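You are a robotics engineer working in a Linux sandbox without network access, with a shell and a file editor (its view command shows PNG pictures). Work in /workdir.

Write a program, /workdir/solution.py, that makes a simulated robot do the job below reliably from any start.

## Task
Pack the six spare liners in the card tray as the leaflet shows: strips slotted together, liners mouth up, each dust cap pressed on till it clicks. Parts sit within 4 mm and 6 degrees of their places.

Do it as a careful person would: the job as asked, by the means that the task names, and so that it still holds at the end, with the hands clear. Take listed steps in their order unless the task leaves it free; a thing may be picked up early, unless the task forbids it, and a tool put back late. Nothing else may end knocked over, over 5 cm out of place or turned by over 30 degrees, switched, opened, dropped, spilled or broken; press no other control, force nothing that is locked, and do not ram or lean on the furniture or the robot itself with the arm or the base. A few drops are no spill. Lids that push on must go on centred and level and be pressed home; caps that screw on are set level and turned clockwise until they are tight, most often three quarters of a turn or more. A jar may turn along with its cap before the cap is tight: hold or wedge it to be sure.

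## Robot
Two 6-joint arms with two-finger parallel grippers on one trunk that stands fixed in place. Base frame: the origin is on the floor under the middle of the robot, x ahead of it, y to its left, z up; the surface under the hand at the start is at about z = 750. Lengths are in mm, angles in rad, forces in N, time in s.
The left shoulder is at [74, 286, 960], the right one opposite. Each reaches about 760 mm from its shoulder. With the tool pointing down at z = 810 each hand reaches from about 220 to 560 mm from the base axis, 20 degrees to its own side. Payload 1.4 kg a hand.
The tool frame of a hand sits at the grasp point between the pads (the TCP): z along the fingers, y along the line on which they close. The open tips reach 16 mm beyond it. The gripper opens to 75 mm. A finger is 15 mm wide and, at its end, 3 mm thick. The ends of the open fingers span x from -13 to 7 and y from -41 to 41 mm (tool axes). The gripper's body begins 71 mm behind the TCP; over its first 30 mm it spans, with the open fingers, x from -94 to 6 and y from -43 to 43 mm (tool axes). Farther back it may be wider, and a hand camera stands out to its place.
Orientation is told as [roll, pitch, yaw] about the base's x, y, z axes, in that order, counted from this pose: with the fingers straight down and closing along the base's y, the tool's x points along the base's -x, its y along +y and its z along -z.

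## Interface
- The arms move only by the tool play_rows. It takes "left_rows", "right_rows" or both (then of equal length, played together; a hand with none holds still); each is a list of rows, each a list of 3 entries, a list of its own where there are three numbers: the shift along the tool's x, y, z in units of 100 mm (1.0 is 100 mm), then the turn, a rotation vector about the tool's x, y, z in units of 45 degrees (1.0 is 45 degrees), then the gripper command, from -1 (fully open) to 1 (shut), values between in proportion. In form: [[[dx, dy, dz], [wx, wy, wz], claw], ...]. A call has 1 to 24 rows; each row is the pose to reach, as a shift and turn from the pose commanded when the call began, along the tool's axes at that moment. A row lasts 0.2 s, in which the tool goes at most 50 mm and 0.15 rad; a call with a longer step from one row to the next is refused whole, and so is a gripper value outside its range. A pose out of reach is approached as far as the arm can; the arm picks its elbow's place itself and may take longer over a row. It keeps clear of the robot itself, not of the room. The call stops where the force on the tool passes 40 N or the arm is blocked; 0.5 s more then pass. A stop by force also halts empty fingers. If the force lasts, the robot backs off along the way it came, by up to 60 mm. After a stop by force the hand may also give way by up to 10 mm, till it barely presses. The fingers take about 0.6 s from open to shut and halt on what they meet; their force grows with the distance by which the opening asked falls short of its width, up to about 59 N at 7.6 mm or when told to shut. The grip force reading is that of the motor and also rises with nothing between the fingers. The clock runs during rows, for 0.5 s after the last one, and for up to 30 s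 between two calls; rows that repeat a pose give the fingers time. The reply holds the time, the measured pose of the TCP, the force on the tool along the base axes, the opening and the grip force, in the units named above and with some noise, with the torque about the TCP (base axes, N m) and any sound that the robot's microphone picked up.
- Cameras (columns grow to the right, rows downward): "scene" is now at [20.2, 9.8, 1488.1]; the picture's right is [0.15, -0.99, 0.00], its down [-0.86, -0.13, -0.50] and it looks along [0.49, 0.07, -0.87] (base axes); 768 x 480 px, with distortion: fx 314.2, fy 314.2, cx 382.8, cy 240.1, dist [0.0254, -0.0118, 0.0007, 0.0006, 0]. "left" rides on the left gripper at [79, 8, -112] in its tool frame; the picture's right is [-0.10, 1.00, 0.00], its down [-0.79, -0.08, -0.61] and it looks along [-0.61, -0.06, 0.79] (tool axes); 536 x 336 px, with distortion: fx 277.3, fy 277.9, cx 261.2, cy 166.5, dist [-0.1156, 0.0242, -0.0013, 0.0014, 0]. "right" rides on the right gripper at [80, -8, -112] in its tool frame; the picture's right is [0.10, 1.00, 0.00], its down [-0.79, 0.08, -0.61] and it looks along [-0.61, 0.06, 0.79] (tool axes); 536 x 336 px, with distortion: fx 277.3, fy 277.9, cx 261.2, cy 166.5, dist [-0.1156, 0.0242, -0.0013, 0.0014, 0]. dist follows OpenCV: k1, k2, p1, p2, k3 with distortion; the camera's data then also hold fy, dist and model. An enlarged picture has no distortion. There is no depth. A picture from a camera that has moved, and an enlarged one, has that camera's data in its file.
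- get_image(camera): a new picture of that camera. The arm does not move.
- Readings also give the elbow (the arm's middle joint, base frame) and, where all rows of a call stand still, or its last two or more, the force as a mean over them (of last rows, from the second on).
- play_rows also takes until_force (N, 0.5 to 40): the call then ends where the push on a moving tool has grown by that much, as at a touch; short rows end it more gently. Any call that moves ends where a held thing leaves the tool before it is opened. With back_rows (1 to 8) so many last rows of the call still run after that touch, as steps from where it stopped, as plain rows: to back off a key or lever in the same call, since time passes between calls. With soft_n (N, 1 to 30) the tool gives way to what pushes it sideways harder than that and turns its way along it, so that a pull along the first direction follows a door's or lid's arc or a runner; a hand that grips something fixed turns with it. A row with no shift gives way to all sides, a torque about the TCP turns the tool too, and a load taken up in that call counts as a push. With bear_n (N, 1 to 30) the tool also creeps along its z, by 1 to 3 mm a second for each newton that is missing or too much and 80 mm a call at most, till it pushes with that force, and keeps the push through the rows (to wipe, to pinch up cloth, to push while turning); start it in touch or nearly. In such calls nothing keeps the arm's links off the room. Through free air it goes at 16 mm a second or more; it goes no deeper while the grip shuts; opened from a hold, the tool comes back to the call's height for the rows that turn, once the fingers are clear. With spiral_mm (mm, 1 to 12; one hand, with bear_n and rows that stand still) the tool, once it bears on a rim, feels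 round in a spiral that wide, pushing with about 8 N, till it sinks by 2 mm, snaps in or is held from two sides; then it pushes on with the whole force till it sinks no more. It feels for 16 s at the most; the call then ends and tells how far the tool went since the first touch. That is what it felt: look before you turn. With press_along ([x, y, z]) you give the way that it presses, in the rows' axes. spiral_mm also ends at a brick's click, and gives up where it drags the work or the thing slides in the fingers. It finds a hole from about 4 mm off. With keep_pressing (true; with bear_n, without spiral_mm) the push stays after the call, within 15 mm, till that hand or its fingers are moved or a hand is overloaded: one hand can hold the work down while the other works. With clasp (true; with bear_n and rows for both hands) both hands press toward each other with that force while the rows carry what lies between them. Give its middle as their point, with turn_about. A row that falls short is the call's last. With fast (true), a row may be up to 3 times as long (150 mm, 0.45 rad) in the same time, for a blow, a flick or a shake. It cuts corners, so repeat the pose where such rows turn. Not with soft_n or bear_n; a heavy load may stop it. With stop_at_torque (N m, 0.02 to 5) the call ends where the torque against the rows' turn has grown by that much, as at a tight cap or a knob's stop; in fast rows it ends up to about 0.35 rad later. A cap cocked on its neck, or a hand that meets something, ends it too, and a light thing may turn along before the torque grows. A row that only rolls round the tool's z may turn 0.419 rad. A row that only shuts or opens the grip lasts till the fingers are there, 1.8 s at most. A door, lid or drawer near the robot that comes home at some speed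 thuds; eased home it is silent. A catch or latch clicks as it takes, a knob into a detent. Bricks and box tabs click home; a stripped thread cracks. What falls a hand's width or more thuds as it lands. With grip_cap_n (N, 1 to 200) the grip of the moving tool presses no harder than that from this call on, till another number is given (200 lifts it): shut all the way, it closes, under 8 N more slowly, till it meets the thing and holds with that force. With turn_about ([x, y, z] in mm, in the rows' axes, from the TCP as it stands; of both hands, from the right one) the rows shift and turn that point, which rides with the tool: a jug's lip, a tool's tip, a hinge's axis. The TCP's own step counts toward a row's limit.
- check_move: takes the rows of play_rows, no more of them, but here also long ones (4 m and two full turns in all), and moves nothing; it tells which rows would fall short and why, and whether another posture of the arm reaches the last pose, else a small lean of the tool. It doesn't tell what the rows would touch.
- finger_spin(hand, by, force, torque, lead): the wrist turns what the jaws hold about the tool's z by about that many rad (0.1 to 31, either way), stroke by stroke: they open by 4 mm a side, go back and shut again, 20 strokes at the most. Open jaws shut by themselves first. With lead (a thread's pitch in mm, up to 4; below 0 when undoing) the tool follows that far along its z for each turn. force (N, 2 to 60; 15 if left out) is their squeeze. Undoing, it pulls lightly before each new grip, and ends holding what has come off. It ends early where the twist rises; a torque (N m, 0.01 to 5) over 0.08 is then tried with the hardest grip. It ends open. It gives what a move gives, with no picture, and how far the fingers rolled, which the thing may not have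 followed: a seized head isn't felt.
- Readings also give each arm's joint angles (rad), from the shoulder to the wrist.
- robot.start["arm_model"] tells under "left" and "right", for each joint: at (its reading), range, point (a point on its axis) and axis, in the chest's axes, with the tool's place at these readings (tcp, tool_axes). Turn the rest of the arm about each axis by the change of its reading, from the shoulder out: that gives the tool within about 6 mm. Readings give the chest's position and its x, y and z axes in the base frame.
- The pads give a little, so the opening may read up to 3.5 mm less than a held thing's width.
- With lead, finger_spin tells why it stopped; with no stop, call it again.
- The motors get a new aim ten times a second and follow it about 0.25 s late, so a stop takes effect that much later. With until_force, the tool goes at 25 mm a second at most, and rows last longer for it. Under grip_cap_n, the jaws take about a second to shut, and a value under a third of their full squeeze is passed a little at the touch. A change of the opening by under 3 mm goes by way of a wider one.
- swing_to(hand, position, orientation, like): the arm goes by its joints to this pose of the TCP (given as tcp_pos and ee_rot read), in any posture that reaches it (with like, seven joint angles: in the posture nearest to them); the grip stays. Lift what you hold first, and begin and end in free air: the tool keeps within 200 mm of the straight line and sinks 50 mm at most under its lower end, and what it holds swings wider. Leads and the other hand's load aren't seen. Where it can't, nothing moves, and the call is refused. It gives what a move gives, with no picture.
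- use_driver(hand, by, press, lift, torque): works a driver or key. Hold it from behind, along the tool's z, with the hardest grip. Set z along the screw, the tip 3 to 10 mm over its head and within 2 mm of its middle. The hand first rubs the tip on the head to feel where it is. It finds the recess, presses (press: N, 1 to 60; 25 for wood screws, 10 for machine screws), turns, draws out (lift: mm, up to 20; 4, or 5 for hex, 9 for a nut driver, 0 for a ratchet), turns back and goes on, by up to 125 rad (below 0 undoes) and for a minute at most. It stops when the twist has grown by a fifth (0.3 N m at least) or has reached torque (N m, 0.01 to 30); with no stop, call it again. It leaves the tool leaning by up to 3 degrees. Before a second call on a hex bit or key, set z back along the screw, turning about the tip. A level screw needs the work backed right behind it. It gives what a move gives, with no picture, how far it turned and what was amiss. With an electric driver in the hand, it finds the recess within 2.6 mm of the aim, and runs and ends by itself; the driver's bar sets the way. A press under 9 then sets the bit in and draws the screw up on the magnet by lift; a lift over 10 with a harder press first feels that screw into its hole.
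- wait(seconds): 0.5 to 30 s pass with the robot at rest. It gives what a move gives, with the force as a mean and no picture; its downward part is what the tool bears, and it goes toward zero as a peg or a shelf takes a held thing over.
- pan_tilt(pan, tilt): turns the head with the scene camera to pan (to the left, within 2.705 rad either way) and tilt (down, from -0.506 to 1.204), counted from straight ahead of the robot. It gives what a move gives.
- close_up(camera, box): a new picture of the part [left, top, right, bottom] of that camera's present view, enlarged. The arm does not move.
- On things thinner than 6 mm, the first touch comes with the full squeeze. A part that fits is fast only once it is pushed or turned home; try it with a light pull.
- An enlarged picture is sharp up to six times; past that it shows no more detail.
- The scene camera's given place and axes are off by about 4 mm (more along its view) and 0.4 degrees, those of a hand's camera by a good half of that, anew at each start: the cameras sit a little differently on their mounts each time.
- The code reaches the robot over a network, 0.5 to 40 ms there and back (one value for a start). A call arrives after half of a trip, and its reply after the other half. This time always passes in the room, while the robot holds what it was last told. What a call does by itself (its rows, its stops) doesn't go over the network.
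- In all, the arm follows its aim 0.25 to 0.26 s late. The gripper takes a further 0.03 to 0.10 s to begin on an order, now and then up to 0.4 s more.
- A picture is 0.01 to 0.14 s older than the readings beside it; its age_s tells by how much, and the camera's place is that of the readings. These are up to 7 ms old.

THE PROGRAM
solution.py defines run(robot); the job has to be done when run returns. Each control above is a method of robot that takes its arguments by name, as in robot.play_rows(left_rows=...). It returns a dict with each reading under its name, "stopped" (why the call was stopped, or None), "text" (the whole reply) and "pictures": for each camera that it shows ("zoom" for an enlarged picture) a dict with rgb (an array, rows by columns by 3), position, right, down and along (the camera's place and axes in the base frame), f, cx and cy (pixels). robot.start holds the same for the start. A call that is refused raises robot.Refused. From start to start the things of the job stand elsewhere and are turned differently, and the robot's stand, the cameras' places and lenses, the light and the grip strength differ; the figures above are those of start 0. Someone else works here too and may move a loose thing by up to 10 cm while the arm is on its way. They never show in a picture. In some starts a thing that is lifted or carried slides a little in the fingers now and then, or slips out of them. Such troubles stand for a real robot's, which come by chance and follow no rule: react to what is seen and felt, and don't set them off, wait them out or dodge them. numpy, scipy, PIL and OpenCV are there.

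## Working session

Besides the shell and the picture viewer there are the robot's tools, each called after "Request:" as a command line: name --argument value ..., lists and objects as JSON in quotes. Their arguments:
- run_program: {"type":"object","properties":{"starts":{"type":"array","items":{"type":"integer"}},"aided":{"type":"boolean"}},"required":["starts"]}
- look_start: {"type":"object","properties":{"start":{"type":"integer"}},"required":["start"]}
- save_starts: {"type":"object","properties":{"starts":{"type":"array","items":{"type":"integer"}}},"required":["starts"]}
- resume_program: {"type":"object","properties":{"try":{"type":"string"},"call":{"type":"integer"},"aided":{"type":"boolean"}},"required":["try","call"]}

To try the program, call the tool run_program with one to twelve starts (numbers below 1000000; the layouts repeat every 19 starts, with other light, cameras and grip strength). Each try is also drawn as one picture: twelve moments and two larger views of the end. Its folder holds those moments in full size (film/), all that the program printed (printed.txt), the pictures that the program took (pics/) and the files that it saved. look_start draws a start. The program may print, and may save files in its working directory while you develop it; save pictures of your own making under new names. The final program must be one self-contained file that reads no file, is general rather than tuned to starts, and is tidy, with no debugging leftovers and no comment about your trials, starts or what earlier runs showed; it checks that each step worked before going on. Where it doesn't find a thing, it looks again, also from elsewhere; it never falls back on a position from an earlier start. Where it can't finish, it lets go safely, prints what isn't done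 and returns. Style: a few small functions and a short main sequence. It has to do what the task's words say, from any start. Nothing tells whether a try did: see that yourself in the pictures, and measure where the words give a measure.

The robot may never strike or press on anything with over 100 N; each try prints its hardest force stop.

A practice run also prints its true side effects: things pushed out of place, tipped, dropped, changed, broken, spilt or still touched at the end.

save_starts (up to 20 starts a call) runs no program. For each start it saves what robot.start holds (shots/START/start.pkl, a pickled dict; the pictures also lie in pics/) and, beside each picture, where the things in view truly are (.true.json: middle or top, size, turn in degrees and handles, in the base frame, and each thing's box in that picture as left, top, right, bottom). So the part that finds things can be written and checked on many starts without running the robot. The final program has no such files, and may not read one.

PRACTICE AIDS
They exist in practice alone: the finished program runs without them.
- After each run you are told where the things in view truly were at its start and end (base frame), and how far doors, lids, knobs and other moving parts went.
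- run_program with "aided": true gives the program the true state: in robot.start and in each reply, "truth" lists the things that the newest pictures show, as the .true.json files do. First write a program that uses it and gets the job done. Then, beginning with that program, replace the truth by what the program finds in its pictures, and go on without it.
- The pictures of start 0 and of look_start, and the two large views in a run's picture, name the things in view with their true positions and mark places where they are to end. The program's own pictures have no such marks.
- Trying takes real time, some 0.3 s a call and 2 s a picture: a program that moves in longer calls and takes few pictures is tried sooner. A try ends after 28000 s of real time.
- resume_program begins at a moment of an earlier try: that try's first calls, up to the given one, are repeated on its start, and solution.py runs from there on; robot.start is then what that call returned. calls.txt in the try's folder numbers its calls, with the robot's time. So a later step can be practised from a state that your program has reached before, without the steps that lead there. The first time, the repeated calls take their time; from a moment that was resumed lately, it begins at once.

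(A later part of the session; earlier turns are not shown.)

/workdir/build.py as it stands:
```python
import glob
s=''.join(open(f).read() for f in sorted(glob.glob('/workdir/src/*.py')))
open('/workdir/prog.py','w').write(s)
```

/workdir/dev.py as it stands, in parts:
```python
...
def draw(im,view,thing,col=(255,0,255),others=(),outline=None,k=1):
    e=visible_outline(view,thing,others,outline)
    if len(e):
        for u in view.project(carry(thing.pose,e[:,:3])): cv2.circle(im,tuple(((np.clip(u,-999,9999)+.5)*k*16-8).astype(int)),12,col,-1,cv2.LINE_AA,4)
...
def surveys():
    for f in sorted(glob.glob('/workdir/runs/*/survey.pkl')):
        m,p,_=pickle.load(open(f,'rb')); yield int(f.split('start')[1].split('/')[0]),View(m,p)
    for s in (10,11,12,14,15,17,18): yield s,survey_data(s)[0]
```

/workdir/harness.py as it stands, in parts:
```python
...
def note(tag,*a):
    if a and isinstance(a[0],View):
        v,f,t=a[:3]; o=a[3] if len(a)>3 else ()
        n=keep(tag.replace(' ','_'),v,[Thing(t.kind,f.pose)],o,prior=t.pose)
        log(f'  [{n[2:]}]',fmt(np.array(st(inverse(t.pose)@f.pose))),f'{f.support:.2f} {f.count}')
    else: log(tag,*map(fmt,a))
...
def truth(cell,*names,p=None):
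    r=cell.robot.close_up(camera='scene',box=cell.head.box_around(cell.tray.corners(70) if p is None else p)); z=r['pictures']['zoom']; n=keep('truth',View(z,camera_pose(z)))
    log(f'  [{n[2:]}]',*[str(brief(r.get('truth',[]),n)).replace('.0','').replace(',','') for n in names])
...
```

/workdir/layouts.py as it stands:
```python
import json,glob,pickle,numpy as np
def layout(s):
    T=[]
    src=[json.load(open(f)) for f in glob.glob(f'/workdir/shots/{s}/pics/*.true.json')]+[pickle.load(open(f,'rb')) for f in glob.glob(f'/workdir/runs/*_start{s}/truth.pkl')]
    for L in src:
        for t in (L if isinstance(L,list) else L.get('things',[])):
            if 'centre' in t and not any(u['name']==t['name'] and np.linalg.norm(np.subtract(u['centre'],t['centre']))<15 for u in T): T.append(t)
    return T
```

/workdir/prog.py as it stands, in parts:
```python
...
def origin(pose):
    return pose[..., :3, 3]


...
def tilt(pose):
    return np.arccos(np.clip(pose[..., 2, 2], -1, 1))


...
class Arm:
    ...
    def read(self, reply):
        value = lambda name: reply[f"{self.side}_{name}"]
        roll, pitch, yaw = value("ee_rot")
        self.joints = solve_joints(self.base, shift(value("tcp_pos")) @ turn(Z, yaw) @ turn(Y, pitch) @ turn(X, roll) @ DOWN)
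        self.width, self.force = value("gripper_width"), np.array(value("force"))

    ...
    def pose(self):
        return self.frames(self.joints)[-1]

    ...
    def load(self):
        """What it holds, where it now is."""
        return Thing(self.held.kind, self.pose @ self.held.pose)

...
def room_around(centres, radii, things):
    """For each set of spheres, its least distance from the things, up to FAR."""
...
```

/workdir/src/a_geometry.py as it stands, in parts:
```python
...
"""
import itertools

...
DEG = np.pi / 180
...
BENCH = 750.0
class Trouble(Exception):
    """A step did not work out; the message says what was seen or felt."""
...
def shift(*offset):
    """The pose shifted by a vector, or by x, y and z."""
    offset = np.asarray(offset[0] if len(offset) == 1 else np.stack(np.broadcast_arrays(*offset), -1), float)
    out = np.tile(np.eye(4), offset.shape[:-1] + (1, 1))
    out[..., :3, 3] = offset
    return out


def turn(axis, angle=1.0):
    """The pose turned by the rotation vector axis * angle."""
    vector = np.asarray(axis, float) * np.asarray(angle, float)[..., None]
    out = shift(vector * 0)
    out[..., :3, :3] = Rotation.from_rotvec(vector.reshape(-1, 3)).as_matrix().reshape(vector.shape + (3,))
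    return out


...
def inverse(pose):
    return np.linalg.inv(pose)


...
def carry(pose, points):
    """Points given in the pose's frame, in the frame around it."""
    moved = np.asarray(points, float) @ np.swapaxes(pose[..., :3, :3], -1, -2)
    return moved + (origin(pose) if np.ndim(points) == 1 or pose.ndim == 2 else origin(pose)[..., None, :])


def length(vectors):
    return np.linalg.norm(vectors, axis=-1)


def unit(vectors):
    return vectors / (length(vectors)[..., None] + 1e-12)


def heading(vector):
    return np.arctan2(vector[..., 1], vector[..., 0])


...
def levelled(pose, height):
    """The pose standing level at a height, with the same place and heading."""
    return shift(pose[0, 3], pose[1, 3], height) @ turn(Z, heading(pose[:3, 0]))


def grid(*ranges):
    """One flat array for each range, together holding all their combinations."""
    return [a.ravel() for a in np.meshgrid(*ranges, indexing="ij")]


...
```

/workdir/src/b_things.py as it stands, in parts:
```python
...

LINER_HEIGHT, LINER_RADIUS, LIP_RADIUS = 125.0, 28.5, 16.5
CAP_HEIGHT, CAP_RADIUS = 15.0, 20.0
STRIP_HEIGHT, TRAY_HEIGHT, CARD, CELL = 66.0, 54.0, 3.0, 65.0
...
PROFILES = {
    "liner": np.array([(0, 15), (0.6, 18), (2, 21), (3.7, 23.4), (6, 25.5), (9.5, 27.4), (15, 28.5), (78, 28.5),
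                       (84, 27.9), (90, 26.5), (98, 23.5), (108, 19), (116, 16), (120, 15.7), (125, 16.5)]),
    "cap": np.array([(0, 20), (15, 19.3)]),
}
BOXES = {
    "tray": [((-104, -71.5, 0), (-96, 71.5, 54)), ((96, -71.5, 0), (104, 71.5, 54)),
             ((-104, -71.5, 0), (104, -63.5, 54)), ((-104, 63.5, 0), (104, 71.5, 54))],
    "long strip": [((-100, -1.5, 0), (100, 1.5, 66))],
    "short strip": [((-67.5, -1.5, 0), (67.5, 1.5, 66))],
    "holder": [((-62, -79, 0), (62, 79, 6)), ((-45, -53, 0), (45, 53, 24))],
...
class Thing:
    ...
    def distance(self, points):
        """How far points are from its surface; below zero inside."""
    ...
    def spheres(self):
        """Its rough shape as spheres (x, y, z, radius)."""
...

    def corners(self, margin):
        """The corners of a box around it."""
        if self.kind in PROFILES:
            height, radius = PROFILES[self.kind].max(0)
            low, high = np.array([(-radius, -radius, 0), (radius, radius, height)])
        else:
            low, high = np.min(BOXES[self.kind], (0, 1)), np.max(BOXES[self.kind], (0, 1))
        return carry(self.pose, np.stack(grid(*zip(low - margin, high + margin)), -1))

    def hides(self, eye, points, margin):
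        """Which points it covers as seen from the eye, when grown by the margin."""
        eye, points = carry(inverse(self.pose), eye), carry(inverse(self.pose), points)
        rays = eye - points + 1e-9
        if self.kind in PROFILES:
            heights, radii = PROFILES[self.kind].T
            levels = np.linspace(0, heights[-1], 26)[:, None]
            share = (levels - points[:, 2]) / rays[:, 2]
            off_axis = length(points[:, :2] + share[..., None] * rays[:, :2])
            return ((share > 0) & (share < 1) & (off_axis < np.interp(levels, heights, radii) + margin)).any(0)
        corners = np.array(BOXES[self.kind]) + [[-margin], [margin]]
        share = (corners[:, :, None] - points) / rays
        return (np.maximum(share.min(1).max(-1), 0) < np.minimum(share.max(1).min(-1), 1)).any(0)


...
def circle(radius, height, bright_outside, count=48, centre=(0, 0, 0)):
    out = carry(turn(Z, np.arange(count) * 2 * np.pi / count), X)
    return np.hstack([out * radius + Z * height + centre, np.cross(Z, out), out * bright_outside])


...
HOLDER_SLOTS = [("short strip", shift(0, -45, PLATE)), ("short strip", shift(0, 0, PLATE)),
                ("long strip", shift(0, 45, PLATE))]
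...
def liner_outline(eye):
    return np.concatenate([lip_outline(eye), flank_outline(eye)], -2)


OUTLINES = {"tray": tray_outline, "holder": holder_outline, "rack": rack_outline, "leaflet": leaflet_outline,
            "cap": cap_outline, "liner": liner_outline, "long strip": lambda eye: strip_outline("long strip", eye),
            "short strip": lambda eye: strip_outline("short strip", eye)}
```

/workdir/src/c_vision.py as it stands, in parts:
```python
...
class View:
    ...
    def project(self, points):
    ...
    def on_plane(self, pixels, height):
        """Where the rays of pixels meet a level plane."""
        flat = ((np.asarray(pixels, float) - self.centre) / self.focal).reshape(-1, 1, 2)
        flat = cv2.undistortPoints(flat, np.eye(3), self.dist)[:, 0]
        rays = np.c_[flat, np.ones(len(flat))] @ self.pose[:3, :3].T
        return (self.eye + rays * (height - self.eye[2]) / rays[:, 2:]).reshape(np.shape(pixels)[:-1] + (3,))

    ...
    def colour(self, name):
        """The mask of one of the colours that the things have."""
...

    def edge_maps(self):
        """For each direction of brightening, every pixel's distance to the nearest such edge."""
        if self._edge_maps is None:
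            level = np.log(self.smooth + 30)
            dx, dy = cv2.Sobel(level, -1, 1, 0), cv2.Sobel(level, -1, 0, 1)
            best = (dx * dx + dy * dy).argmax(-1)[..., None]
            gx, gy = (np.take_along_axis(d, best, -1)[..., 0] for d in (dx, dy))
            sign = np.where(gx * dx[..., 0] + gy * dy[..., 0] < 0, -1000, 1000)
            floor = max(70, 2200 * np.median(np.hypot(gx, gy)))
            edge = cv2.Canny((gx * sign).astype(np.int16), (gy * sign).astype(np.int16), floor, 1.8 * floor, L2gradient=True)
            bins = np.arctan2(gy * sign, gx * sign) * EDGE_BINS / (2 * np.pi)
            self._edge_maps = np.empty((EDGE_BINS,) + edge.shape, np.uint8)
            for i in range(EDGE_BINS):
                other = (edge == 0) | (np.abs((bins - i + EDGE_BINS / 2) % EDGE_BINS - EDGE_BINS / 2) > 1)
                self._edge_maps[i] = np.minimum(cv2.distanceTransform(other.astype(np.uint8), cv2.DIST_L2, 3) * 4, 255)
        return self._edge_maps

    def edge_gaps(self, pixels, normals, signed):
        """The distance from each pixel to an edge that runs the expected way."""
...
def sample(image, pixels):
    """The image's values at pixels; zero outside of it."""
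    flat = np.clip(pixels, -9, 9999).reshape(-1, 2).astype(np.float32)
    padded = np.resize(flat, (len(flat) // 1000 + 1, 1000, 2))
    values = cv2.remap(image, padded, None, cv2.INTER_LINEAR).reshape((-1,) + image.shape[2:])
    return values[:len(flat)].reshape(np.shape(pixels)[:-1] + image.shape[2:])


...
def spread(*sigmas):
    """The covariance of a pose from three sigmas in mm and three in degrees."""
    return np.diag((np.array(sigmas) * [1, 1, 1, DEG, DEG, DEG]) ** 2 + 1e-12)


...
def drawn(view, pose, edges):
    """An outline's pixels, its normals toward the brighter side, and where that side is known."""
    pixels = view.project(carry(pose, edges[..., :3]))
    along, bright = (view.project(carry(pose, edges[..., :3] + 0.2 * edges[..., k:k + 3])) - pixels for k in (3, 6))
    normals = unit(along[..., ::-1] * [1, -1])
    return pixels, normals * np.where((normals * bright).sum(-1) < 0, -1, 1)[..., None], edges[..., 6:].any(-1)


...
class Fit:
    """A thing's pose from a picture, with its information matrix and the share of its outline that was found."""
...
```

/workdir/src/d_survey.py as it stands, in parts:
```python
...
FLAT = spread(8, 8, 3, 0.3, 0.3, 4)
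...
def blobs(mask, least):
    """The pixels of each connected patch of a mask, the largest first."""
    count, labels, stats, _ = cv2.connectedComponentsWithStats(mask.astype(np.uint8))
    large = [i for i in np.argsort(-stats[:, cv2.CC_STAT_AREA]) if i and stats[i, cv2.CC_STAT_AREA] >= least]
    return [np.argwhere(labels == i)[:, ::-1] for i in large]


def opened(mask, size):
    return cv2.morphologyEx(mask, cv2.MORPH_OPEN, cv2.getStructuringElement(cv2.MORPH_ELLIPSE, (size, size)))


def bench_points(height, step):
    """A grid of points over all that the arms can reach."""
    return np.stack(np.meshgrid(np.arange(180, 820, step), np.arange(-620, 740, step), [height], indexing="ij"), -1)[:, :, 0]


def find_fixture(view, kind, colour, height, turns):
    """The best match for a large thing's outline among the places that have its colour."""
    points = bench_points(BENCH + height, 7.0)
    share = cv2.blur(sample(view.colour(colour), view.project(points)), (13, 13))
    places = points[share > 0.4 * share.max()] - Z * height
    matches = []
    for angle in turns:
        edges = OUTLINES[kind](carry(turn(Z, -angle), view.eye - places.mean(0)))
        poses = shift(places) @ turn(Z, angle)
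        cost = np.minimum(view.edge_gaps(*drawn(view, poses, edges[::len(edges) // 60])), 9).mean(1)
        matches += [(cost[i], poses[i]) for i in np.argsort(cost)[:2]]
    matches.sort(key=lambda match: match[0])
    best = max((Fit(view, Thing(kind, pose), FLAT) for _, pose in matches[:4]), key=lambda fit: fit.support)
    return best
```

View /workdir/v/a.png

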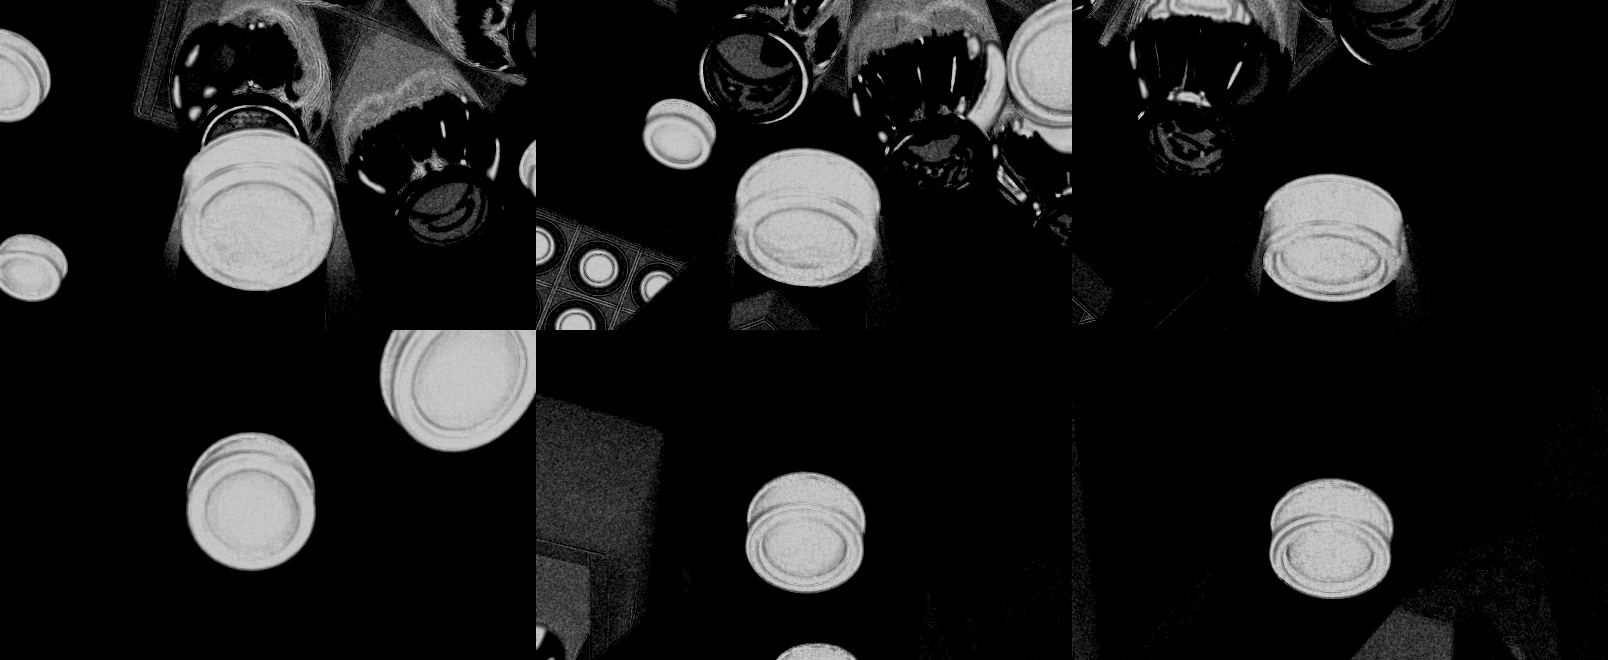

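```bash
cd /workdir && python3 - <<'E'
s=open('src/b_things.py').read()
i=s.index('    def corners'); j=s.index('    def hides')
s=s[:i]+'''    def hull(self, margin):
        """Points whose convex hull holds it."""
        if self.kind in PROFILES:
            heights, radii = PROFILES[self.kind].T
            heights = heights + np.interp(heights, heights[[0, -1]], (-margin, margin))
            parts = [circle(radius + margin, height, 0, 16)[:, :3] for height, radius in zip(heights, radii)]
        else:
            parts = [np.stack(grid(*zip(low - margin, high + margin)), -1) for low, high in np.array(BOXES[self.kind])]
        return carry(self.pose, np.vstack(parts))

'''+s[j:]
s=s.replace("CAP_HEIGHT, CAP_RADIUS = 15.0, 20.0","CAP_HEIGHT, CAP_RADIUS = 15.0, 19.8").replace("LINER_HEIGHT, LINER_RADIUS, LIP_RADIUS = 125.0, 28.5, 16.5","LINER_HEIGHT, LINER_RADIUS = 125.0, 28.5")
open('src/b_things.py','w').write(s)
s=open('src/c_vision.py').read()
s=s.replace('''    def edge_maps(self):''','''    def yellowness(self):
        """The same view, showing only how yellow each pixel is."""
        r, g, b = np.moveaxis(self.smooth, -1, 0)
        view = copy.copy(self)
        view.smooth, view._edge_maps = np.dstack([np.maximum(np.minimum(r, g) - 1.3 * b, 0)] * 3), None
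        return view

    def covered(self, things, margin):
        """The mask of the pixels that show these things or the robot."""
        mask = self.blind.copy()
        for thing in things:
            hull = thing.hull(margin)
            if ((hull - self.eye) @ self.pose[:3, 2]).min() > 10:
                cv2.fillConvexPoly(mask, cv2.convexHull(self.project(hull).astype(np.int32)), 1)
        return mask

    def edge_maps(self):''')
open('src/c_vision.py','w').write(s)
s=open('src/a_geometry.py').read().replace("import itertools","import copy\nimport itertools"); open('src/a_geometry.py','w').write(s)
s=open('src/d_survey.py').read()
s=s[:s.index('def find_fixture')]+'''def find_fixture(view, kind, colour, height, stances):
    """The best match for a large thing's outline among the places that have its colour."""
    points = bench_points(BENCH + height, 7.0)
    share = cv2.blur(sample(view.colour(colour), view.project(points)), (13, 13))
    places = points[share > 0.3 * share.max()] - Z * height
    matches = []
    for stance in stances:
        edges = OUTLINES[kind](carry(inverse(stance), view.eye - places.mean(0)))
        poses = shift(places) @ stance
        cost = np.minimum(view.edge_gaps(*drawn(view, poses, edges[::len(edges) // 60])), 9).mean(1)
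        matches += [(cost[i], poses[i]) for i in np.argsort(cost)[:2]]
    matches.sort(key=lambda match: match[0])
    best = max((Fit(view, Thing(kind, pose), FLAT) for _, pose in matches[:4]), key=lambda fit: fit.count)
    note("fixture", kind, best.support, best.count)
    if best.support < 0.4:
        raise Trouble(f"the {kind} is not in sight")
    return Thing(kind, best.pose)


def find_caps(view, known):
    """The caps on the bench, also those that are partly hidden."""
    mask = view.colour("yellow") * (1 - view.covered([thing for thing in known if thing.kind in ("leaflet", "liner", "cap")], 1))
    yellow, caps = view.yellowness(), []
    for pixels in blobs(opened(mask, 5), 100)[:12]:
        places = view.on_plane(pixels, BENCH + 0.8 * CAP_HEIGHT)
        for _ in range(3):
            places = places[np.all([cap.distance(places) > 7 for cap in caps] + [within_reach(places)], 0)]
            if len(places) < 100:
                break
            outermost = places[length(places - places.mean(0)).argmax()]
            x, y, _ = places[length(places - outermost) < 48].mean(0)
            fit = Fit(yellow, Thing("cap", shift(x, y, BENCH)), spread(7, 7, 0.5, 0.1, 0.1, 0), known)
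            if fit.support < 0.7 or fit.count < 16:
                break
            caps.append(Thing("cap", levelled(fit.pose, BENCH)))
    return caps


def strangeness(view, known):
    """For each pixel: -1 on the bare bench, 1 where something unknown hides it, 0 where it is not to be seen."""
    green, bench = view.colour("green"), 0 * view.blind
    patches = blobs(opened(green, 9), 400)
    if patches:
        cv2.fillConvexPoly(bench, cv2.convexHull(np.vstack(patches)), 1)
    return ((1 - green) * bench * (1 - view.covered(known, 3)) - green).astype(np.float32)


def liner_match(view, strange, poses):
    """How well liners at these poses explain a view. They are mirrors: only what reflects no bench stands out from it."""
    heights, angles = grid(np.r_[1, 3, 7, 12:125:8], np.arange(20) * np.pi / 10)
    radii, above = (np.interp(heights + rise, *PROFILES["liner"].T) for rise in (0, 0.1))
    out = np.stack([np.cos(angles + heights), np.sin(angles + heights), 0 * angles], -1)
    points, normals = out * radii[:, None] + Z * heights[:, None], unit(out - Z * 10 * (above - radii)[:, None])
    eyes = carry(inverse(poses), view.eye)
    rays = unit(points - eyes[:, None])
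    facing = np.maximum(-(rays * normals).sum(-1), 0)
    upward = ((rays + 2 * facing[..., None] * normals) * poses[:, None, 2, :3]).sum(-1) > 0
    seen = sample(strange, view.project(carry(poses, points)))
    area = (facing * np.where(upward, np.minimum(seen, 2 * seen), 0.5 * np.maximum(seen, 0))).sum(1) / facing.sum(1)
    pixels, across, signed = drawn(view, poses, liner_outline(eyes))
    gaps = view.edge_gaps(pixels, across, signed) * (length(eyes) / view.focal[0])[:, None]
    return area, (np.maximum(1 - gaps / 2.5, 0) * sample(1 - view.blind, pixels))


def find_upright_liners(view, known):
    """The standing liners, found by their lips."""
    tops = bench_points(BENCH + LINER_HEIGHT, 2.0)
    grey = cv2.blur(sample(view.colour("grey") * (1 - view.blind), view.project(tops)), (13, 13))
    places = tops[(grey > 0.35) & within_reach(tops)] - Z * LINER_HEIGHT
    rims = np.vstack([circle(radius, LINER_HEIGHT - 2, 0, 14) for radius in (17, 12.5)])
    cost = np.minimum(view.edge_gaps(*drawn(view, shift(places), rims)), 5).mean(1)
    places, strange, liners = places[np.argsort(cost)], strangeness(view, known), []
    for _ in range(14):
        if len(places):
            fit = Fit(view, Thing("liner", shift(places[0])), spread(1.5, 1.5, 0.1, 0.1, 0.1, 0), outline=lip_outline)
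            area, edges = liner_match(view, strange, fit.pose[None])
            liners.append((Thing("liner", fit.pose), fit.support, area[0], edges[0, :72].mean(), edges[0, 72:].mean(), sample(view.colour("grey"), view.project(carry(fit.pose, circle(14.75, 124, 0)[:, :3]))).mean()))
            places = places[length(places - places[0]) > 45]
    return liners
'''
s=s.replace('''def find_fixture''','''def within_reach(points):
    return (points[..., 0] > 180) & (points[..., 1] > -560) & (np.hypot(points[..., 0] - 60, np.abs(points[..., 1]) - 300) < 780)


def find_fixture''',1)
open('src/d_survey.py','w').write(s)
E
sed -i 's/\.corners(/.hull(/g' src/*.py harness.py; python3 build.py
cat > t.py <<'E'
from dev import *
out=[]
prog.note=lambda *a: out.append(f'{a[2]:.2f}')
from multiprocessing import Pool
S=list(surveys())
def one(i):
    s,v=S[i]; out.clear(); t0=time.process_time()
    tray=find_fixture(v,'tray','brown',40,turn(Z,np.arange(0,180,5)*DEG))
    holder=find_fixture(v,'holder','brown',50,turn(Z,np.arange(-100,-79,5)*DEG))
    rack=find_fixture(v,'rack','blue',25,turn(Z,np.arange(80,101,5)*DEG))
    leaf=find_fixture(v,'leaflet','grey',0,turn(Z,np.arange(-24,25,3)*DEG)@turn(Y,30*DEG))
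    known=[tray,holder,rack,leaf]+[Thing(k,holder.pose@p) for k,p in HOLDER_SLOTS]
    t1=time.process_time(); L=find_upright_liners(v,known); t2=time.process_time()
    T=[t for t in layout(s%19) if 'liner' in t['name']]
    rows=[]
    for l in L:
        t=min(T,key=lambda t:length(t['centre'][:2]-l[0].pose[:2,3])); d=length(t['centre'][:2]-l[0].pose[:2,3])
        rows.append([s,d<15 and t['tilt']<5,d,*l[0].pose[:2,3],*l[1:]])
    print(s,*out,'leaf',leaf.pose[:3,3].round(),round(heading(leaf.pose[:3,1])/DEG-90),'found',sum(r[1] for r in rows),sum(t['tilt']<5 for t in T),f'{t1-t0:.0f}s {t2-t1:.0f}s')
    return rows,known
with Pool(2) as p: R=p.map(one,range(len(S)))
pickle.dump([r[1] for r in R],open('v/known.pkl','wb'))
R=np.array(sum([r[0] for r in R],[]),float); np.set_printoptions(precision=2)
G=R[R[:,1]==1]; B=R[R[:,1]==0]
print('good min',G[:,5:].min(0),'p10',np.percentile(G[:,5:],10,axis=0),'maxd',G[:,2].max()); print('bad max',B[:,5:].max(0))
k=lambda R:R[:,5]+R[:,7]+R[:,9]
print(G[np.argsort(k(G))[:5]]); print(B[np.argsort(-k(B))[:8]])
E
python3 t.py
```

```text
good min [0.68 0.   0.49 0.41 0.6 ] p10 [0.74 0.13 0.8  0.54 1.  ] maxd 14.883195520098239
bad max [0.94 0.26 0.85 0.62 1.  ]
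[[ 10.     1.     2.81 323.52 490.64   0.72   0.2    0.49   0.66   0.6 ]
 [ 18.     1.     2.8  343.91 341.2    0.68   0.24   0.77   0.76   1.  ]
 [ 19.     1.    10.93 368.72 135.59   0.78   0.04   0.73   0.63   1.  ]
 [ 26.     1.     8.82 582.2  100.74   0.76   0.28   0.75   0.62   1.  ]
 [ 22.     1.    14.88 290.27 524.88   0.72   0.24   0.8    0.55   1.  ]]
[[ 19.     0.    15.91 696.03 180.14   0.94   0.25   0.85   0.62   1.  ]
 [ 25.     0.    15.47 529.93 509.97   0.92   0.26   0.81   0.53   1.  ]
 [ 22.     0.    19.9  707.08 405.7    0.9    0.24   0.81   0.58   1.  ]
 [ 11.     0.   292.94 763.24  60.19   0.81   0.     0.55   0.17   1.  ]
 [ 28.     0.   459.81 744.71 -57.72   0.69   0.     0.61   0.12   1.  ]
 [ 10.     0.   250.47 608.27 -27.6    0.75   0.     0.76   0.09   0.77]
 [ 21.     0.   298.29 654.1   56.61   0.83   0.03   0.71   0.13   0.71]
 [ 25.     0.    31.91 498.75 478.4    0.78   0.04   0.55   0.19   0.93]]
```

```bash
cd /workdir && python3 - <<'E'
s=open('src/d_survey.py').read()
s=s.replace('''    return area, (np.maximum(1 - gaps / 2.5, 0) * sample(1 - view.blind, pixels))
''','''    found = np.maximum(1 - gaps / 2.5, 0) * sample(1 - view.blind, pixels)
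    return area + 0.2 * found[:, :72].mean(1) + 0.8 * found[:, 72:].mean(1)
''')
s=s[:s.index('    places, strange, liners')]+'''    places, strange, liners = places[np.argsort(cost)], strangeness(view, known), []
    for _ in range(14):
        if len(places):
            fit = Fit(view, Thing("liner", shift(places[0])), spread(1.5, 1.5, 0.1, 0.1, 0.1, 0), outline=lip_outline)
            if fit.support > 0.6 and liner_match(view, strange, fit.pose[None]) > 0.5:
                liners.append(Thing("liner", levelled(fit.pose, BENCH)))
                note("up", liner_match(view, strange, fit.pose[None])[0])
            places = places[length(places - places[0]) > 45]
    return liners


def resting(x, y, bearing, lean):
    """The pose of a liner that touches the bench, from the place of its middle and the way it leans."""
    heights, radii = PROFILES["liner"].T
    rise = (np.multiply.outer(np.cos(lean), LINER_HEIGHT / 2 - heights) + np.multiply.outer(np.sin(lean), radii)).max(-1)
    return shift(x, y, BENCH + rise) @ turn(Z, bearing) @ turn(Y, lean) @ shift(0, 0, -LINER_HEIGHT / 2)


def fit_fallen_liner(views, known, place):
    """The lying or leaning pose near a place that best explains the views, and how well it does."""
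    random = np.random.default_rng(0)
    strange = [strangeness(view, known) for view in views]
    tries = random.uniform([-35, -35, -np.pi, 0.3], [35, 35, np.pi, 2.4], (4000, 4)) + np.r_[place[:2], 0, 0]
    for width in 0.75 ** np.arange(9):
        tries[:, 3] = np.clip(tries[:, 3], 0, np.pi / 2)
        scores = np.mean([liner_match(view, odd, resting(*tries.T)) for view, odd in zip(views, strange)], 0)
        scores += 0.05 * (tries[:, 3] == np.pi / 2)
        best = tries[np.argsort(-scores)[:40]]
        tries = np.vstack([best, np.repeat(best, 20, 0) + random.normal(size=(800, 4)) * [7, 7, 0.2, 0.2] * width])
    return resting(*best[0]), scores.max()


def find_fallen_liners(view, known, count):
    """Up to so many lying or leaning liners, where something unknown hides the bench."""
    liners = []
    for _ in range(count):
        places = [view.on_plane(pixels.mean(0), BENCH + 40) for pixels in blobs(opened(strangeness(view, known + liners), 15) > 0, 900)]
        fits = [fit_fallen_liner([view], known + liners, place) for place in [p for p in places if within_reach(p) and p[1] > -300][:3]]
        pose, score = max(fits, key=lambda fit: fit[1], default=(None, 0))
        note("fallen", *[f[1] for f in fits])
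        if score < 0.7:
            break
        liners.append(Thing("liner", pose))
    return liners
'''
open('src/d_survey.py','w').write(s)
E
python3 build.py
cat > t.py <<'E'
from dev import *
out=[]
prog.note=lambda *a: out.append(a)
from multiprocessing import Pool
S=list(surveys()); KN=pickle.load(open('v/known.pkl','rb'))
def one(i):
    s,v=S[i]; out.clear(); known=KN[i]; t0=time.process_time()
    L=find_upright_liners(v,known); F=find_fallen_liners(v,known+L,max(1,6-len(L))); t1=time.process_time(); C=find_caps(v,known+L+F); t2=time.process_time()
    def cmp(L,name,h):
        T=[t for t in layout(s%19) if name in t['name']]; c=np.array([carry(l.pose,h*Z) for l in L]); D=length(c[:,None]-[t['centre'] for t in T])
        return f"extra {c[D.min(1)>22,:2].round().tolist()} miss {[t['centre'][:2] for t,d in zip(T,D.min(0)) if d>22]}".replace('extra [] ','').replace('miss []','')
    leaf=known[3]
    ims=[]
    for f in F:
        im=v.rgb[...,::-1].copy(); draw(im,v,f); u=v.project(carry(f.pose,62*Z)); ims.append(cv2.getRectSubPix(im,(280,280),tuple(u.tolist())))
    return f"{s} leaf {leaf.pose[:2,3].round()} {round(heading(leaf.pose[:3,1])/DEG-90)} upmin {min(o[1] for o in out if o[0]=='up'):.2f} fallen {[np.round(o[1:],2).tolist() for o in out if o[0]=='fallen']} {[(carry(f.pose,62.5*Z).round().tolist(),round(heading(f.pose[:3,2])/DEG),round(tilt(f.pose)/DEG)) for f in F]} L {cmp(L+F,'liner',62)} C {cmp(C,'cap',7)} {t1-t0:.0f}s {t2-t1:.0f}s",ims
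with Pool(2) as p: R=p.map(one,range(len(S)))
for r in R: print(r[0])
ims=sum([r[1] for r in R],[]); ims+=[0*ims[0]]*(-len(ims)%5); cv2.imwrite('v/a.png',np.vstack([np.hstack(ims[i:i+5]) for i in range(0,len(ims),5)]))
E
python3 t.py
```

```text
multiprocessing.pool.RemoteTraceback: 
"""
Traceback (most recent call last):
  File "/workdir/t.py", line 16, in one
    return f"{s} leaf {leaf.pose[:2,3].round()} {round(heading(leaf.pose[:3,1])/DEG-90)} upmin {min(o[1] for o in out if o[0]=='up'):.2f} fallen {[np.round(o[1:],2).tolist() for o in out if o[0]=='fallen']} {[(carry(f.pose,62.5*Z).round().tolist(),round(heading(f.pose[:3,2])/DEG),round(tilt(f.pose)/DEG)) for f in F]} L {cmp(L+F,'liner',62)} C {cmp(C,'cap',7)} {t1-t0:.0f}s {t2-t1:.0f}s",ims
                                                                                                                                                                                                                                                                                                                                                          ~~~^^^^^^^^^^^
  File "/workdir/t.py", line 10, in cmp
    T=[t for t in layout(s%19) if name in t['name']]; c=np.array([carry(l.pose,h*Z) for l in L]); D=length(c[:,None]-[t['centre'] for t in T])
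                                                                                                           ~~~~~~~~~^~~~~~~~~~~~~~~~~~~~~~~~~
ValueError: operands could not be broadcast together with shapes (0,1) (6,3) 
"""

The above exception was the direct cause of the following exception:

Traceback (most recent call last):
  File "/workdir/t.py", line 17, in <module>
    with Pool(2) as p: R=p.map(one,range(len(S)))
                         ~~~~~^^^^^^^^^^^^^^^^^^^
ValueError: operands could not be broadcast together with shapes (0,1) (6,3) 
```

```bash
cd /workdir && cp t.py survey_test.py && cat > t.py <<'E'
from dev import *
S=list(surveys()); KN=pickle.load(open('v/known.pkl','rb'))
for (s,v),known in zip(S,KN):
    T=[t for t in layout(s%19) if 'cap' in t['name']]
    print(s,len(find_caps(v,known)),known[3].pose[:3,3],sample(v.smooth,v.project(np.array([t['centre'] for t in T])+7*Z)).round()[:3].tolist(), sample(v.smooth,v.project(carry(known[0].pose,[[20,20,3]]))).round())
E
python3 t.py
```

```text
19 1 [ 691.1 -107.6  759. ] [[179.0, 146.0, 16.0], [112.0, 91.0, 56.0], [198.0, 163.0, 19.0]] [[146. 115.  85.]]
20 0 [720.   36.6 759.4] [[248.0, 199.0, 42.0], [244.0, 194.0, 53.0], [251.0, 202.0, 48.0]] [[176. 130.  92.]]
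21 2 [736.5 154.4 747. ] [[226.0, 203.0, 77.0], [225.0, 200.0, 64.0], [225.0, 200.0, 69.0]] [[158. 127.  99.]]
22 0 [692.8  65.3 744.2] [[244.0, 201.0, 71.0], [223.0, 177.0, 29.0], [242.0, 197.0, 47.0]] [[177. 136.  95.]]
23 1 [798.3 228.2 751. ] [[234.0, 198.0, 35.0], [242.0, 209.0, 51.0], [245.0, 211.0, 47.0]] [[168. 136. 105.]]
24 0 [679.3  74.1 755.7] [[240.0, 200.0, 47.0], [224.0, 182.0, 37.0], [236.0, 196.0, 55.0]] [[171. 132.  95.]]
25 0 [682.9  68.8 754.1] [[253.0, 222.0, 69.0], [255.0, 229.0, 84.0], [250.0, 215.0, 66.0]] [[179. 142. 110.]]
26 1 [698.9  48.5 749.2] [[224.0, 196.0, 56.0], [218.0, 188.0, 57.0], [226.0, 200.0, 60.0]] [[157. 127.  99.]]
27 0 [667.3  69.5 752.6] [[247.0, 192.0, 36.0], [235.0, 181.0, 27.0], [245.0, 190.0, 31.0]] [[174. 128.  87.]]
28 0 [638.7 118.6 755. ] [[255.0, 236.0, 83.0], [255.0, 233.0, 72.0], [254.0, 236.0, 84.0]] [[195. 153. 111.]]
10 6 [659.7  47.9 749.9] [[225.0, 203.0, 63.0], [224.0, 201.0, 63.0], [221.0, 195.0, 51.0]] [[147. 122.  97.]]
11 0 [654.3 230.4 757.3] [[255.0, 218.0, 44.0], [252.0, 204.0, 53.0], [254.0, 218.0, 69.0]] [[197. 149. 111.]]
12 0 [737.2  41.  740.5] [[206.0, 167.0, 25.0], [223.0, 185.0, 41.0], [216.0, 179.0, 31.0]] [[153. 119.  85.]]
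14 0 [718.7 170.3 749.6] [[249.0, 206.0, 57.0], [251.0, 217.0, 82.0], [246.0, 202.0, 51.0]] [[184. 137.  94.]]
15 0 [720.5  60.1 747.5] [[239.0, 203.0, 48.0], [241.0, 208.0, 57.0], [238.0, 205.0, 69.0]] [[170. 140. 110.]]
17 0 [697.6 117.3 743.1] [[240.0, 207.0, 53.0], [242.0, 212.0, 60.0], [237.0, 205.0, 71.0]] [[170. 135.  98.]]
18 1 [722.8  -3.3 751.6] [[245.0, 214.0, 80.0], [245.0, 214.0, 74.0], [243.0, 208.0, 61.0]] [[177. 136. 100.]]
```

```bash
cd /workdir && cat > t.py <<'E'
from dev import *
S=list(surveys()); KN=pickle.load(open('v/known.pkl','rb'))
s,v=S[3]; known=KN[3]; y=v.yellowness(); ims=[]
for pixels in blobs(opened(v.colour('yellow'),5),100)[:6]:
    p=v.on_plane(pixels,BENCH+12).mean(0); f=Fit(y,Thing('cap',shift(p[0],p[1],BENCH)),spread(7,7,.5,.1,.1,0),known); print(len(pixels),p,origin(f.pose),f.support,f.count)
    im=cv2.resize(y.smooth.astype(np.uint8),None,fx=3,fy=3); draw(im,v,Thing('cap',f.pose),k=3); ims.append(cv2.getRectSubPix(im,(280,280),tuple((v.project(p)*3).tolist())))
cv2.imwrite('v/a.png',np.hstack(ims))
E
python3 t.py
```

```text
2973 [ 319.9 -297.9  762. ] [ 320.9 -300.2  750. ] 0.5223880597014925 35
2784 [269.4 -38.4 762. ] [272.1 -38.6 750. ] 0.5970149253731343 40
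2772 [ 337.2 -231.1  762. ] [ 338.6 -233.4  750. ] 0.5151515151515151 34
2705 [ 310.6 -115.9  762. ] [ 311.9 -115.1  750. ] 0.5 33
2433 [ 451.3 -363.   762. ] [ 453.  -365.6  750. ] 0.5373134328358209 36
1708 [597.3 -62.8 762. ] [600.3 -62.  750. ] 0.5 34
```

View /workdir/v/a.png

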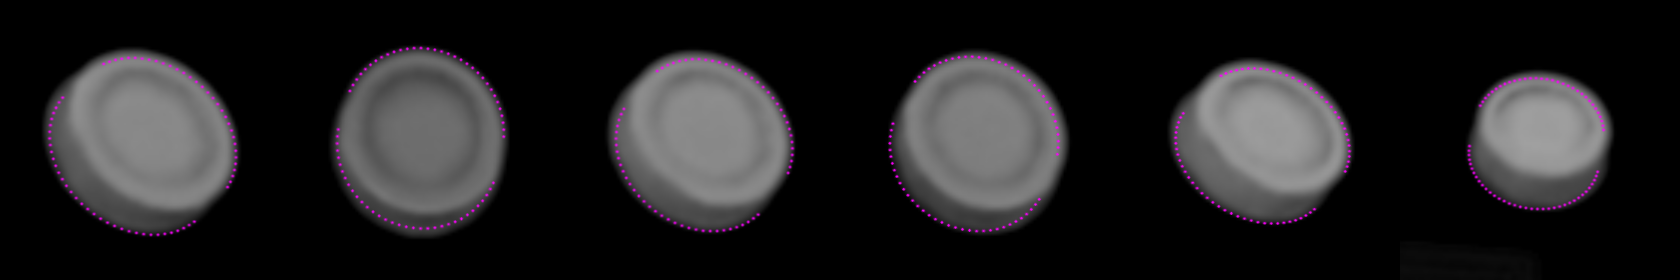

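```bash
cd /workdir && python3 - <<'E'
s=open('src/c_vision.py').read()
s=s.replace('''        r, g, b = np.moveaxis(self.smooth, -1, 0)
        view = copy.copy(self)
        view.smooth, view._edge_maps = np.dstack([np.maximum(np.minimum(r, g) - 1.3 * b, 0)] * 3), None
''','''        r, g, b = np.moveaxis(cv2.GaussianBlur((self.rgb / np.float32(255)) ** 2.2, (0, 0), 1.0), -1, 0)
        view = copy.copy(self)
        view.smooth, view._edge_maps = np.dstack([700 * np.maximum(np.minimum(r, g) - 2 * b, 0)] * 3), None
''')
open('src/c_vision.py','w').write(s)
s=open('src/d_survey.py').read()
s=s.replace('''            x, y, _ = places[length(places - outermost) < 48].mean(0)
            fit = Fit(yellow, Thing("cap", shift(x, y, BENCH)), spread(7, 7, 0.5, 0.1, 0.1, 0), known)
''','''            guess = levelled(shift(places[length(places - outermost) < 48].mean(0)), BENCH)
            ray = np.r_[unit(origin(guess) - view.eye), 0, 0, 0]
            fit = Fit(yellow, Thing("cap", guess), spread(7, 7, 0.5, 0.1, 0.1, 0) + np.outer(ray, ray) * 15 ** 2, known)
''').replace('''            caps.append(Thing("cap", levelled(fit.pose, BENCH)))''','''            caps.append(Thing("cap", shift(view.on_plane(view.project(origin(fit.pose)), BENCH))))''')
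open('src/d_survey.py','w').write(s)
E
python3 build.py; python3 t.py; python3 survey_test.py
```

```text
2973 [ 319.9 -297.9  762. ] [ 321.9 -299.6  750.1] 0.9253731343283582 62
2784 [269.4 -38.4 762. ] [270.3 -38.5 750.1] 0.9848484848484849 65
2772 [ 337.2 -231.1  762. ] [ 339.2 -232.4  750.1] 0.9393939393939394 62
2705 [ 310.6 -115.9  762. ] [ 311.7 -116.1  750.1] 0.9393939393939394 62
2433 [ 451.3 -363.   762. ] [ 454.1 -365.3  750.1] 0.9402985074626866 63
1708 [597.3 -62.8 762. ] [600.7 -63.  750.1] 0.9117647058823529 62
19 leaf [ 691. -108.] 5 upmin 0.69 fallen [[0.67, 0.75, 0.74]] [([329.0, -284.0, 813.0], 135, 30)] L extra [[330.0, -285.0]]  C miss [[334.0, -307.0]] 8s 1s
20 leaf [720.  37.] 3 upmin 0.82 fallen [[0.65, 0.75, 0.74]] [([335.0, -58.0, 814.0], 168, 23)] L extra [[336.0, -58.0]]  C miss [[351.0, -62.0]] 7s 1s
21 leaf [736. 154.] -5 upmin 0.90 fallen [[1.52, 0.66, 0.72]] [([381.0, 225.0, 778.0], -174, 90)] L  C  7s 1s
22 leaf [693.  65.] 4 upmin 0.84 fallen [[0.63, 0.67, 0.71]] [([290.0, -116.0, 814.0], 160, 23)] L extra [[290.0, -116.0]]  C miss [[307.0, -124.0]] 8s 1s
23 leaf [798. 228.] -5 upmin 0.59 fallen [[0.74, 0.74, 0.74]] [([402.0, -144.0, 813.0], 158, 29)] L extra [[402.0, -144.0]]  C miss [[425.0, -155.0]] 8s 1s
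24 leaf [679.  74.] 5 upmin 0.83 fallen [[0.62, 0.74, 0.85]] [([341.0, -106.0, 814.0], 158, 24)] L extra [[341.0, -106.0]] miss [[630.0, 248.0]] C  7s 1s
25 leaf [683.  69.] 0 upmin 0.67 fallen [[0.64, 0.74, 0.72]] [([308.0, -104.0, 814.0], 159, 23)] L extra [[308.0, -104.0]]  C miss [[324.0, -110.0]] 9s 1s
26 leaf [699.  49.] 9 upmin 0.90 fallen [[0.6, 1.05, 0.76]] [([587.0, 144.0, 810.0], -136, 40)] L extra [[588.0, 144.0]] miss [[624.0, 149.0]] C  8s 1s
27 leaf [667.  70.] 13 upmin 0.84 fallen [[0.72, 0.65, 0.85]] [([492.0, -5.0, 811.0], 177, 36)] L extra [[492.0, -5.0]]  C miss [[548.0, -13.0]] 6s 1s
28 leaf [639. 119.] -6 upmin 0.58 fallen [[0.73, 0.7, 0.74]] [([336.0, -41.0, 814.0], 173, 23)] L extra [[336.0, -41.0]]  C miss [[348.0, -38.0]] 6s 1s
10 leaf [660.  48.] 6 upmin 0.83 fallen [[1.33, 1.43, 1.17], [1.33, 1.16, 0.68], [1.16, 0.68, 0.73]] [([550.0, 215.0, 778.0], -74, 90), ([817.0, -270.0, 778.0], 86, 90), ([433.0, 247.0, 810.0], -93, 40)] L extra [[817.0, -271.0]] miss [[386.0, 609.0]] C  17s 1s
11 leaf [654. 230.] -6 upmin 0.54 fallen [[0.72, 0.73, 0.68]] [([295.0, 86.0, 814.0], -164, 20)] L extra [[295.0, 87.0]] miss [[638.0, 325.0]] C miss [[310.0, 84.0]] 8s 1s
12 leaf [737.  41.] -5 upmin 0.83 fallen [[1.34, 0.6, 0.72]] [([686.0, 257.0, 778.0], 1, 90)] L  C  7s 1s
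14 leaf [719. 170.] 0 upmin 0.82 fallen [[0.71, 0.74, 0.73]] [([357.0, -166.0, 813.0], 153, 27)] L extra [[357.0, -166.0]]  C miss [[370.0, -176.0]] 7s 1s
15 leaf [721.  60.] 5 upmin 0.84 fallen [[1.5, 0.73, 0.72]] [([309.0, 263.0, 778.0], 180, 90)] L  C  7s 1s
17 leaf [698. 117.] -1 upmin 0.79 fallen [[1.41, 0.74, 0.73]] [([509.0, 568.0, 778.0], 87, 90)] L  C  7s 1s
18 leaf [723.  -3.] 10 upmin 0.66 fallen [[1.18, 0.85, 0.71]] [([356.0, 412.0, 778.0], 172, 90)] L  C  6s 1s
```

```bash
cd /workdir && python3 - <<'E'
s=open('src/d_survey.py').read()
s=s.replace('''        scores = np.mean([liner_match(view, odd, resting(*tries.T)) for view, odd in zip(views, strange)], 0)
        scores += 0.05 * (tries[:, 3] == np.pi / 2)
''','''        poses = resting(*tries.T)
        room = room_around(carry(poses, spheres[:, :3]), spheres[:, 3], known)
        scores = np.mean([liner_match(view, odd, poses) for view, odd in zip(views, strange)], 0)
        scores += np.minimum(room + 8, 0) / 30 + np.where(tries[:, 3] == np.pi / 2, 0.05, -np.maximum(room - 8, 0) / 100)
''').replace('''    strange = [strangeness(view, known) for view in views]
''','''    strange, spheres = [strangeness(view, known) for view in views], Thing("liner", np.eye(4)).spheres()
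''').replace('''        places = [view.on_plane(pixels.mean(0), BENCH + 40) for pixels in blobs(opened(strangeness(view, known + liners), 15) > 0, 900)]
        fits = [fit_fallen_liner([view], known + liners, place) for place in [p for p in places if within_reach(p) and p[1] > -300][:3]]
''','''        patches = blobs(opened(strangeness(view, known + liners), 15) > 0, 500)
        places = [view.on_plane(pixels.mean(0), BENCH + 40) for pixels in patches if sample(grey, pixels).mean() > 0.3]
        fits = [fit_fallen_liner([view], known + liners, place) for place in [p for p in places if within_reach(p)][:3]]
''').replace('''    liners = []
    for _ in range(count):''','''    liners, grey = [], view.colour("grey")
    for _ in range(count):''').replace('note("fallen", *[f[1] for f in fits])','note("fallen", *[(f[1],*f[0][:2,3].round()) for f in fits])').replace("[-35, -35, -np.pi, 0.3], [35, 35, np.pi, 2.4], (4000, 4)","[-45, -45, -np.pi, 0.3], [45, 45, np.pi, 2.4], (5000, 4)")
open('src/d_survey.py','w').write(s)
E
sed -i 's/F=find_fallen_liners(v,known+L,max(1,6-len(L))); t1=time.process_time(); C=find_caps(v,known+L+F)/C=find_caps(v,known+L); t1=time.process_time(); F=find_fallen_liners(v,known+L+C,max(1,6-len(L)))/; s/leaf {leaf.pose.*-90)} //' survey_test.py
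python3 build.py; python3 survey_test.py
```

```text
19 upmin 0.69 fallen [[[1.35, 843.0, -423.0]]] [([838.0, -485.0, 778.0], -95, 90)] L extra [[838.0, -485.0]]  C  4s 2s
20 upmin 0.82 fallen [[]] [] L  C  3s 0s
21 upmin 0.90 fallen [[[1.53, 443.0, 232.0]]] [([381.0, 225.0, 778.0], -173, 90)] L  C  3s 2s
22 upmin 0.84 fallen [[[1.37, 823.0, -458.0]]] [([830.0, -395.0, 778.0], 84, 90)] L extra [[829.0, -396.0]]  C  3s 2s
23 upmin 0.59 fallen [[]] [] L  C  3s 0s
24 upmin 0.83 fallen [[[1.36, 832.0, -499.0], [1.01, 593.0, 244.0]]] [([837.0, -437.0, 778.0], 85, 90)] L extra [[837.0, -437.0]] miss [[630.0, 248.0]] C  3s 4s
25 upmin 0.67 fallen [[[1.37, 832.0, -377.0]]] [([826.0, -439.0, 778.0], -95, 90)] L extra [[826.0, -439.0]]  C  3s 2s
26 upmin 0.90 fallen [[[1.37, 829.0, -339.0], [1.01, 635.0, 167.0]]] [([823.0, -402.0, 778.0], -95, 90)] L extra [[823.0, -401.0]] miss [[624.0, 149.0]] C  3s 4s
27 upmin 0.84 fallen [[]] [] L  C  3s 0s
28 upmin 0.58 fallen [[[1.28, 768.0, -423.0], [0.42, 172.0, 497.0]]] [([773.0, -361.0, 778.0], 86, 90)] L extra [[773.0, -361.0]]  C  3s 3s
10 upmin 0.83 fallen [[[1.32, 813.0, -334.0], [1.42, 534.0, 275.0], [1.14, 435.0, 288.0]], [[1.32, 813.0, -334.0], [1.16, 435.0, 287.0]], [[0.95, 852.0, -376.0], [1.16, 435.0, 287.0], [0.52, 786.0, -241.0]]] [([550.0, 215.0, 778.0], -75, 90), ([817.0, -271.0, 778.0], 86, 90), ([433.0, 247.0, 810.0], -92, 40)] L extra [[817.0, -272.0]] miss [[386.0, 609.0]] C  3s 14s
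11 upmin 0.54 fallen [[[1.33, 800.0, -415.0], [0.92, 676.0, 342.0]]] [([806.0, -353.0, 778.0], 84, 90)] L extra [[806.0, -353.0]] miss [[638.0, 325.0]] C  4s 4s
12 upmin 0.83 fallen [[[1.34, 621.0, 256.0]]] [([684.0, 257.0, 778.0], 0, 90)] L  C  4s 2s
14 upmin 0.82 fallen [[]] [] L  C  3s 0s
15 upmin 0.84 fallen [[[1.39, 823.0, -429.0], [1.49, 372.0, 263.0]]] [([309.0, 263.0, 778.0], 180, 90)] L  C  4s 4s
17 upmin 0.79 fallen [[[1.38, 813.0, -474.0], [1.42, 507.0, 505.0]]] [([509.0, 568.0, 778.0], 88, 90)] L  C  3s 4s
18 upmin 0.66 fallen [[[1.18, 419.0, 404.0]]] [([357.0, 412.0, 778.0], 172, 90)] L  C  3s 2s
```

```bash
cd /workdir && python3 - <<'E'
s=open('src/d_survey.py').read()
s=s.replace('''    liners, grey = [], view.colour("grey")
''','''    liners, grey = [], view.colour("grey")
    for carton in blobs(opened(view.colour("brown"), 9), 15000):
        cv2.fillConvexPoly(grey, cv2.convexHull(carton), 0)
''').replace("fit.pose[None]) > 0.5:","fit.pose[None]) > 0.45:")
open('src/d_survey.py','w').write(s)
E
python3 build.py; python3 survey_test.py | grep -v "fallen \[\[\]\] \[\] L  C  "
```

```text
20 upmin 0.47 fallen [[]] [] L extra [[584.0, 165.0]]  C  3s 0s
21 upmin 0.90 fallen [[[1.53, 443.0, 232.0]]] [([381.0, 225.0, 778.0], -173, 90)] L  C  4s 2s
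23 upmin 0.48 fallen [[]] [] L extra [[670.0, 380.0]]  C  3s 0s
24 upmin 0.83 fallen [[[1.01, 593.0, 244.0]]] [([646.0, 248.0, 801.0], 3, 58)] L  C  3s 2s
26 upmin 0.46 fallen [[[1.01, 635.0, 167.0]]] [([586.0, 155.0, 804.0], -167, 54)] L extra [[540.0, 96.0], [586.0, 156.0]] miss [[624.0, 149.0]] C  4s 2s
28 upmin 0.58 fallen [[[0.42, 172.0, 497.0]]] [] L  C  3s 2s
10 upmin 0.83 fallen [[[1.32, 813.0, -334.0], [1.42, 534.0, 275.0], [1.14, 435.0, 288.0]], [[1.32, 813.0, -334.0], [1.16, 435.0, 287.0]], [[0.95, 852.0, -376.0], [1.16, 435.0, 287.0], [0.52, 786.0, -241.0]]] [([550.0, 215.0, 778.0], -75, 90), ([817.0, -271.0, 778.0], 86, 90), ([433.0, 247.0, 810.0], -92, 40)] L extra [[817.0, -272.0]] miss [[386.0, 609.0]] C  3s 16s
11 upmin 0.54 fallen [[[0.92, 676.0, 342.0]]] [([618.0, 323.0, 789.0], -162, 76)] L  C  4s 2s
12 upmin 0.83 fallen [[[1.34, 621.0, 256.0]]] [([684.0, 257.0, 778.0], 0, 90)] L  C  4s 2s
15 upmin 0.84 fallen [[[1.49, 372.0, 263.0]]] [([309.0, 263.0, 778.0], 180, 90)] L  C  4s 2s
17 upmin 0.79 fallen [[[1.42, 507.0, 505.0]]] [([509.0, 568.0, 778.0], 88, 90)] L  C  3s 2s
18 upmin 0.66 fallen [[[1.18, 419.0, 404.0]]] [([357.0, 412.0, 778.0], 172, 90)] L  C  3s 3s
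```

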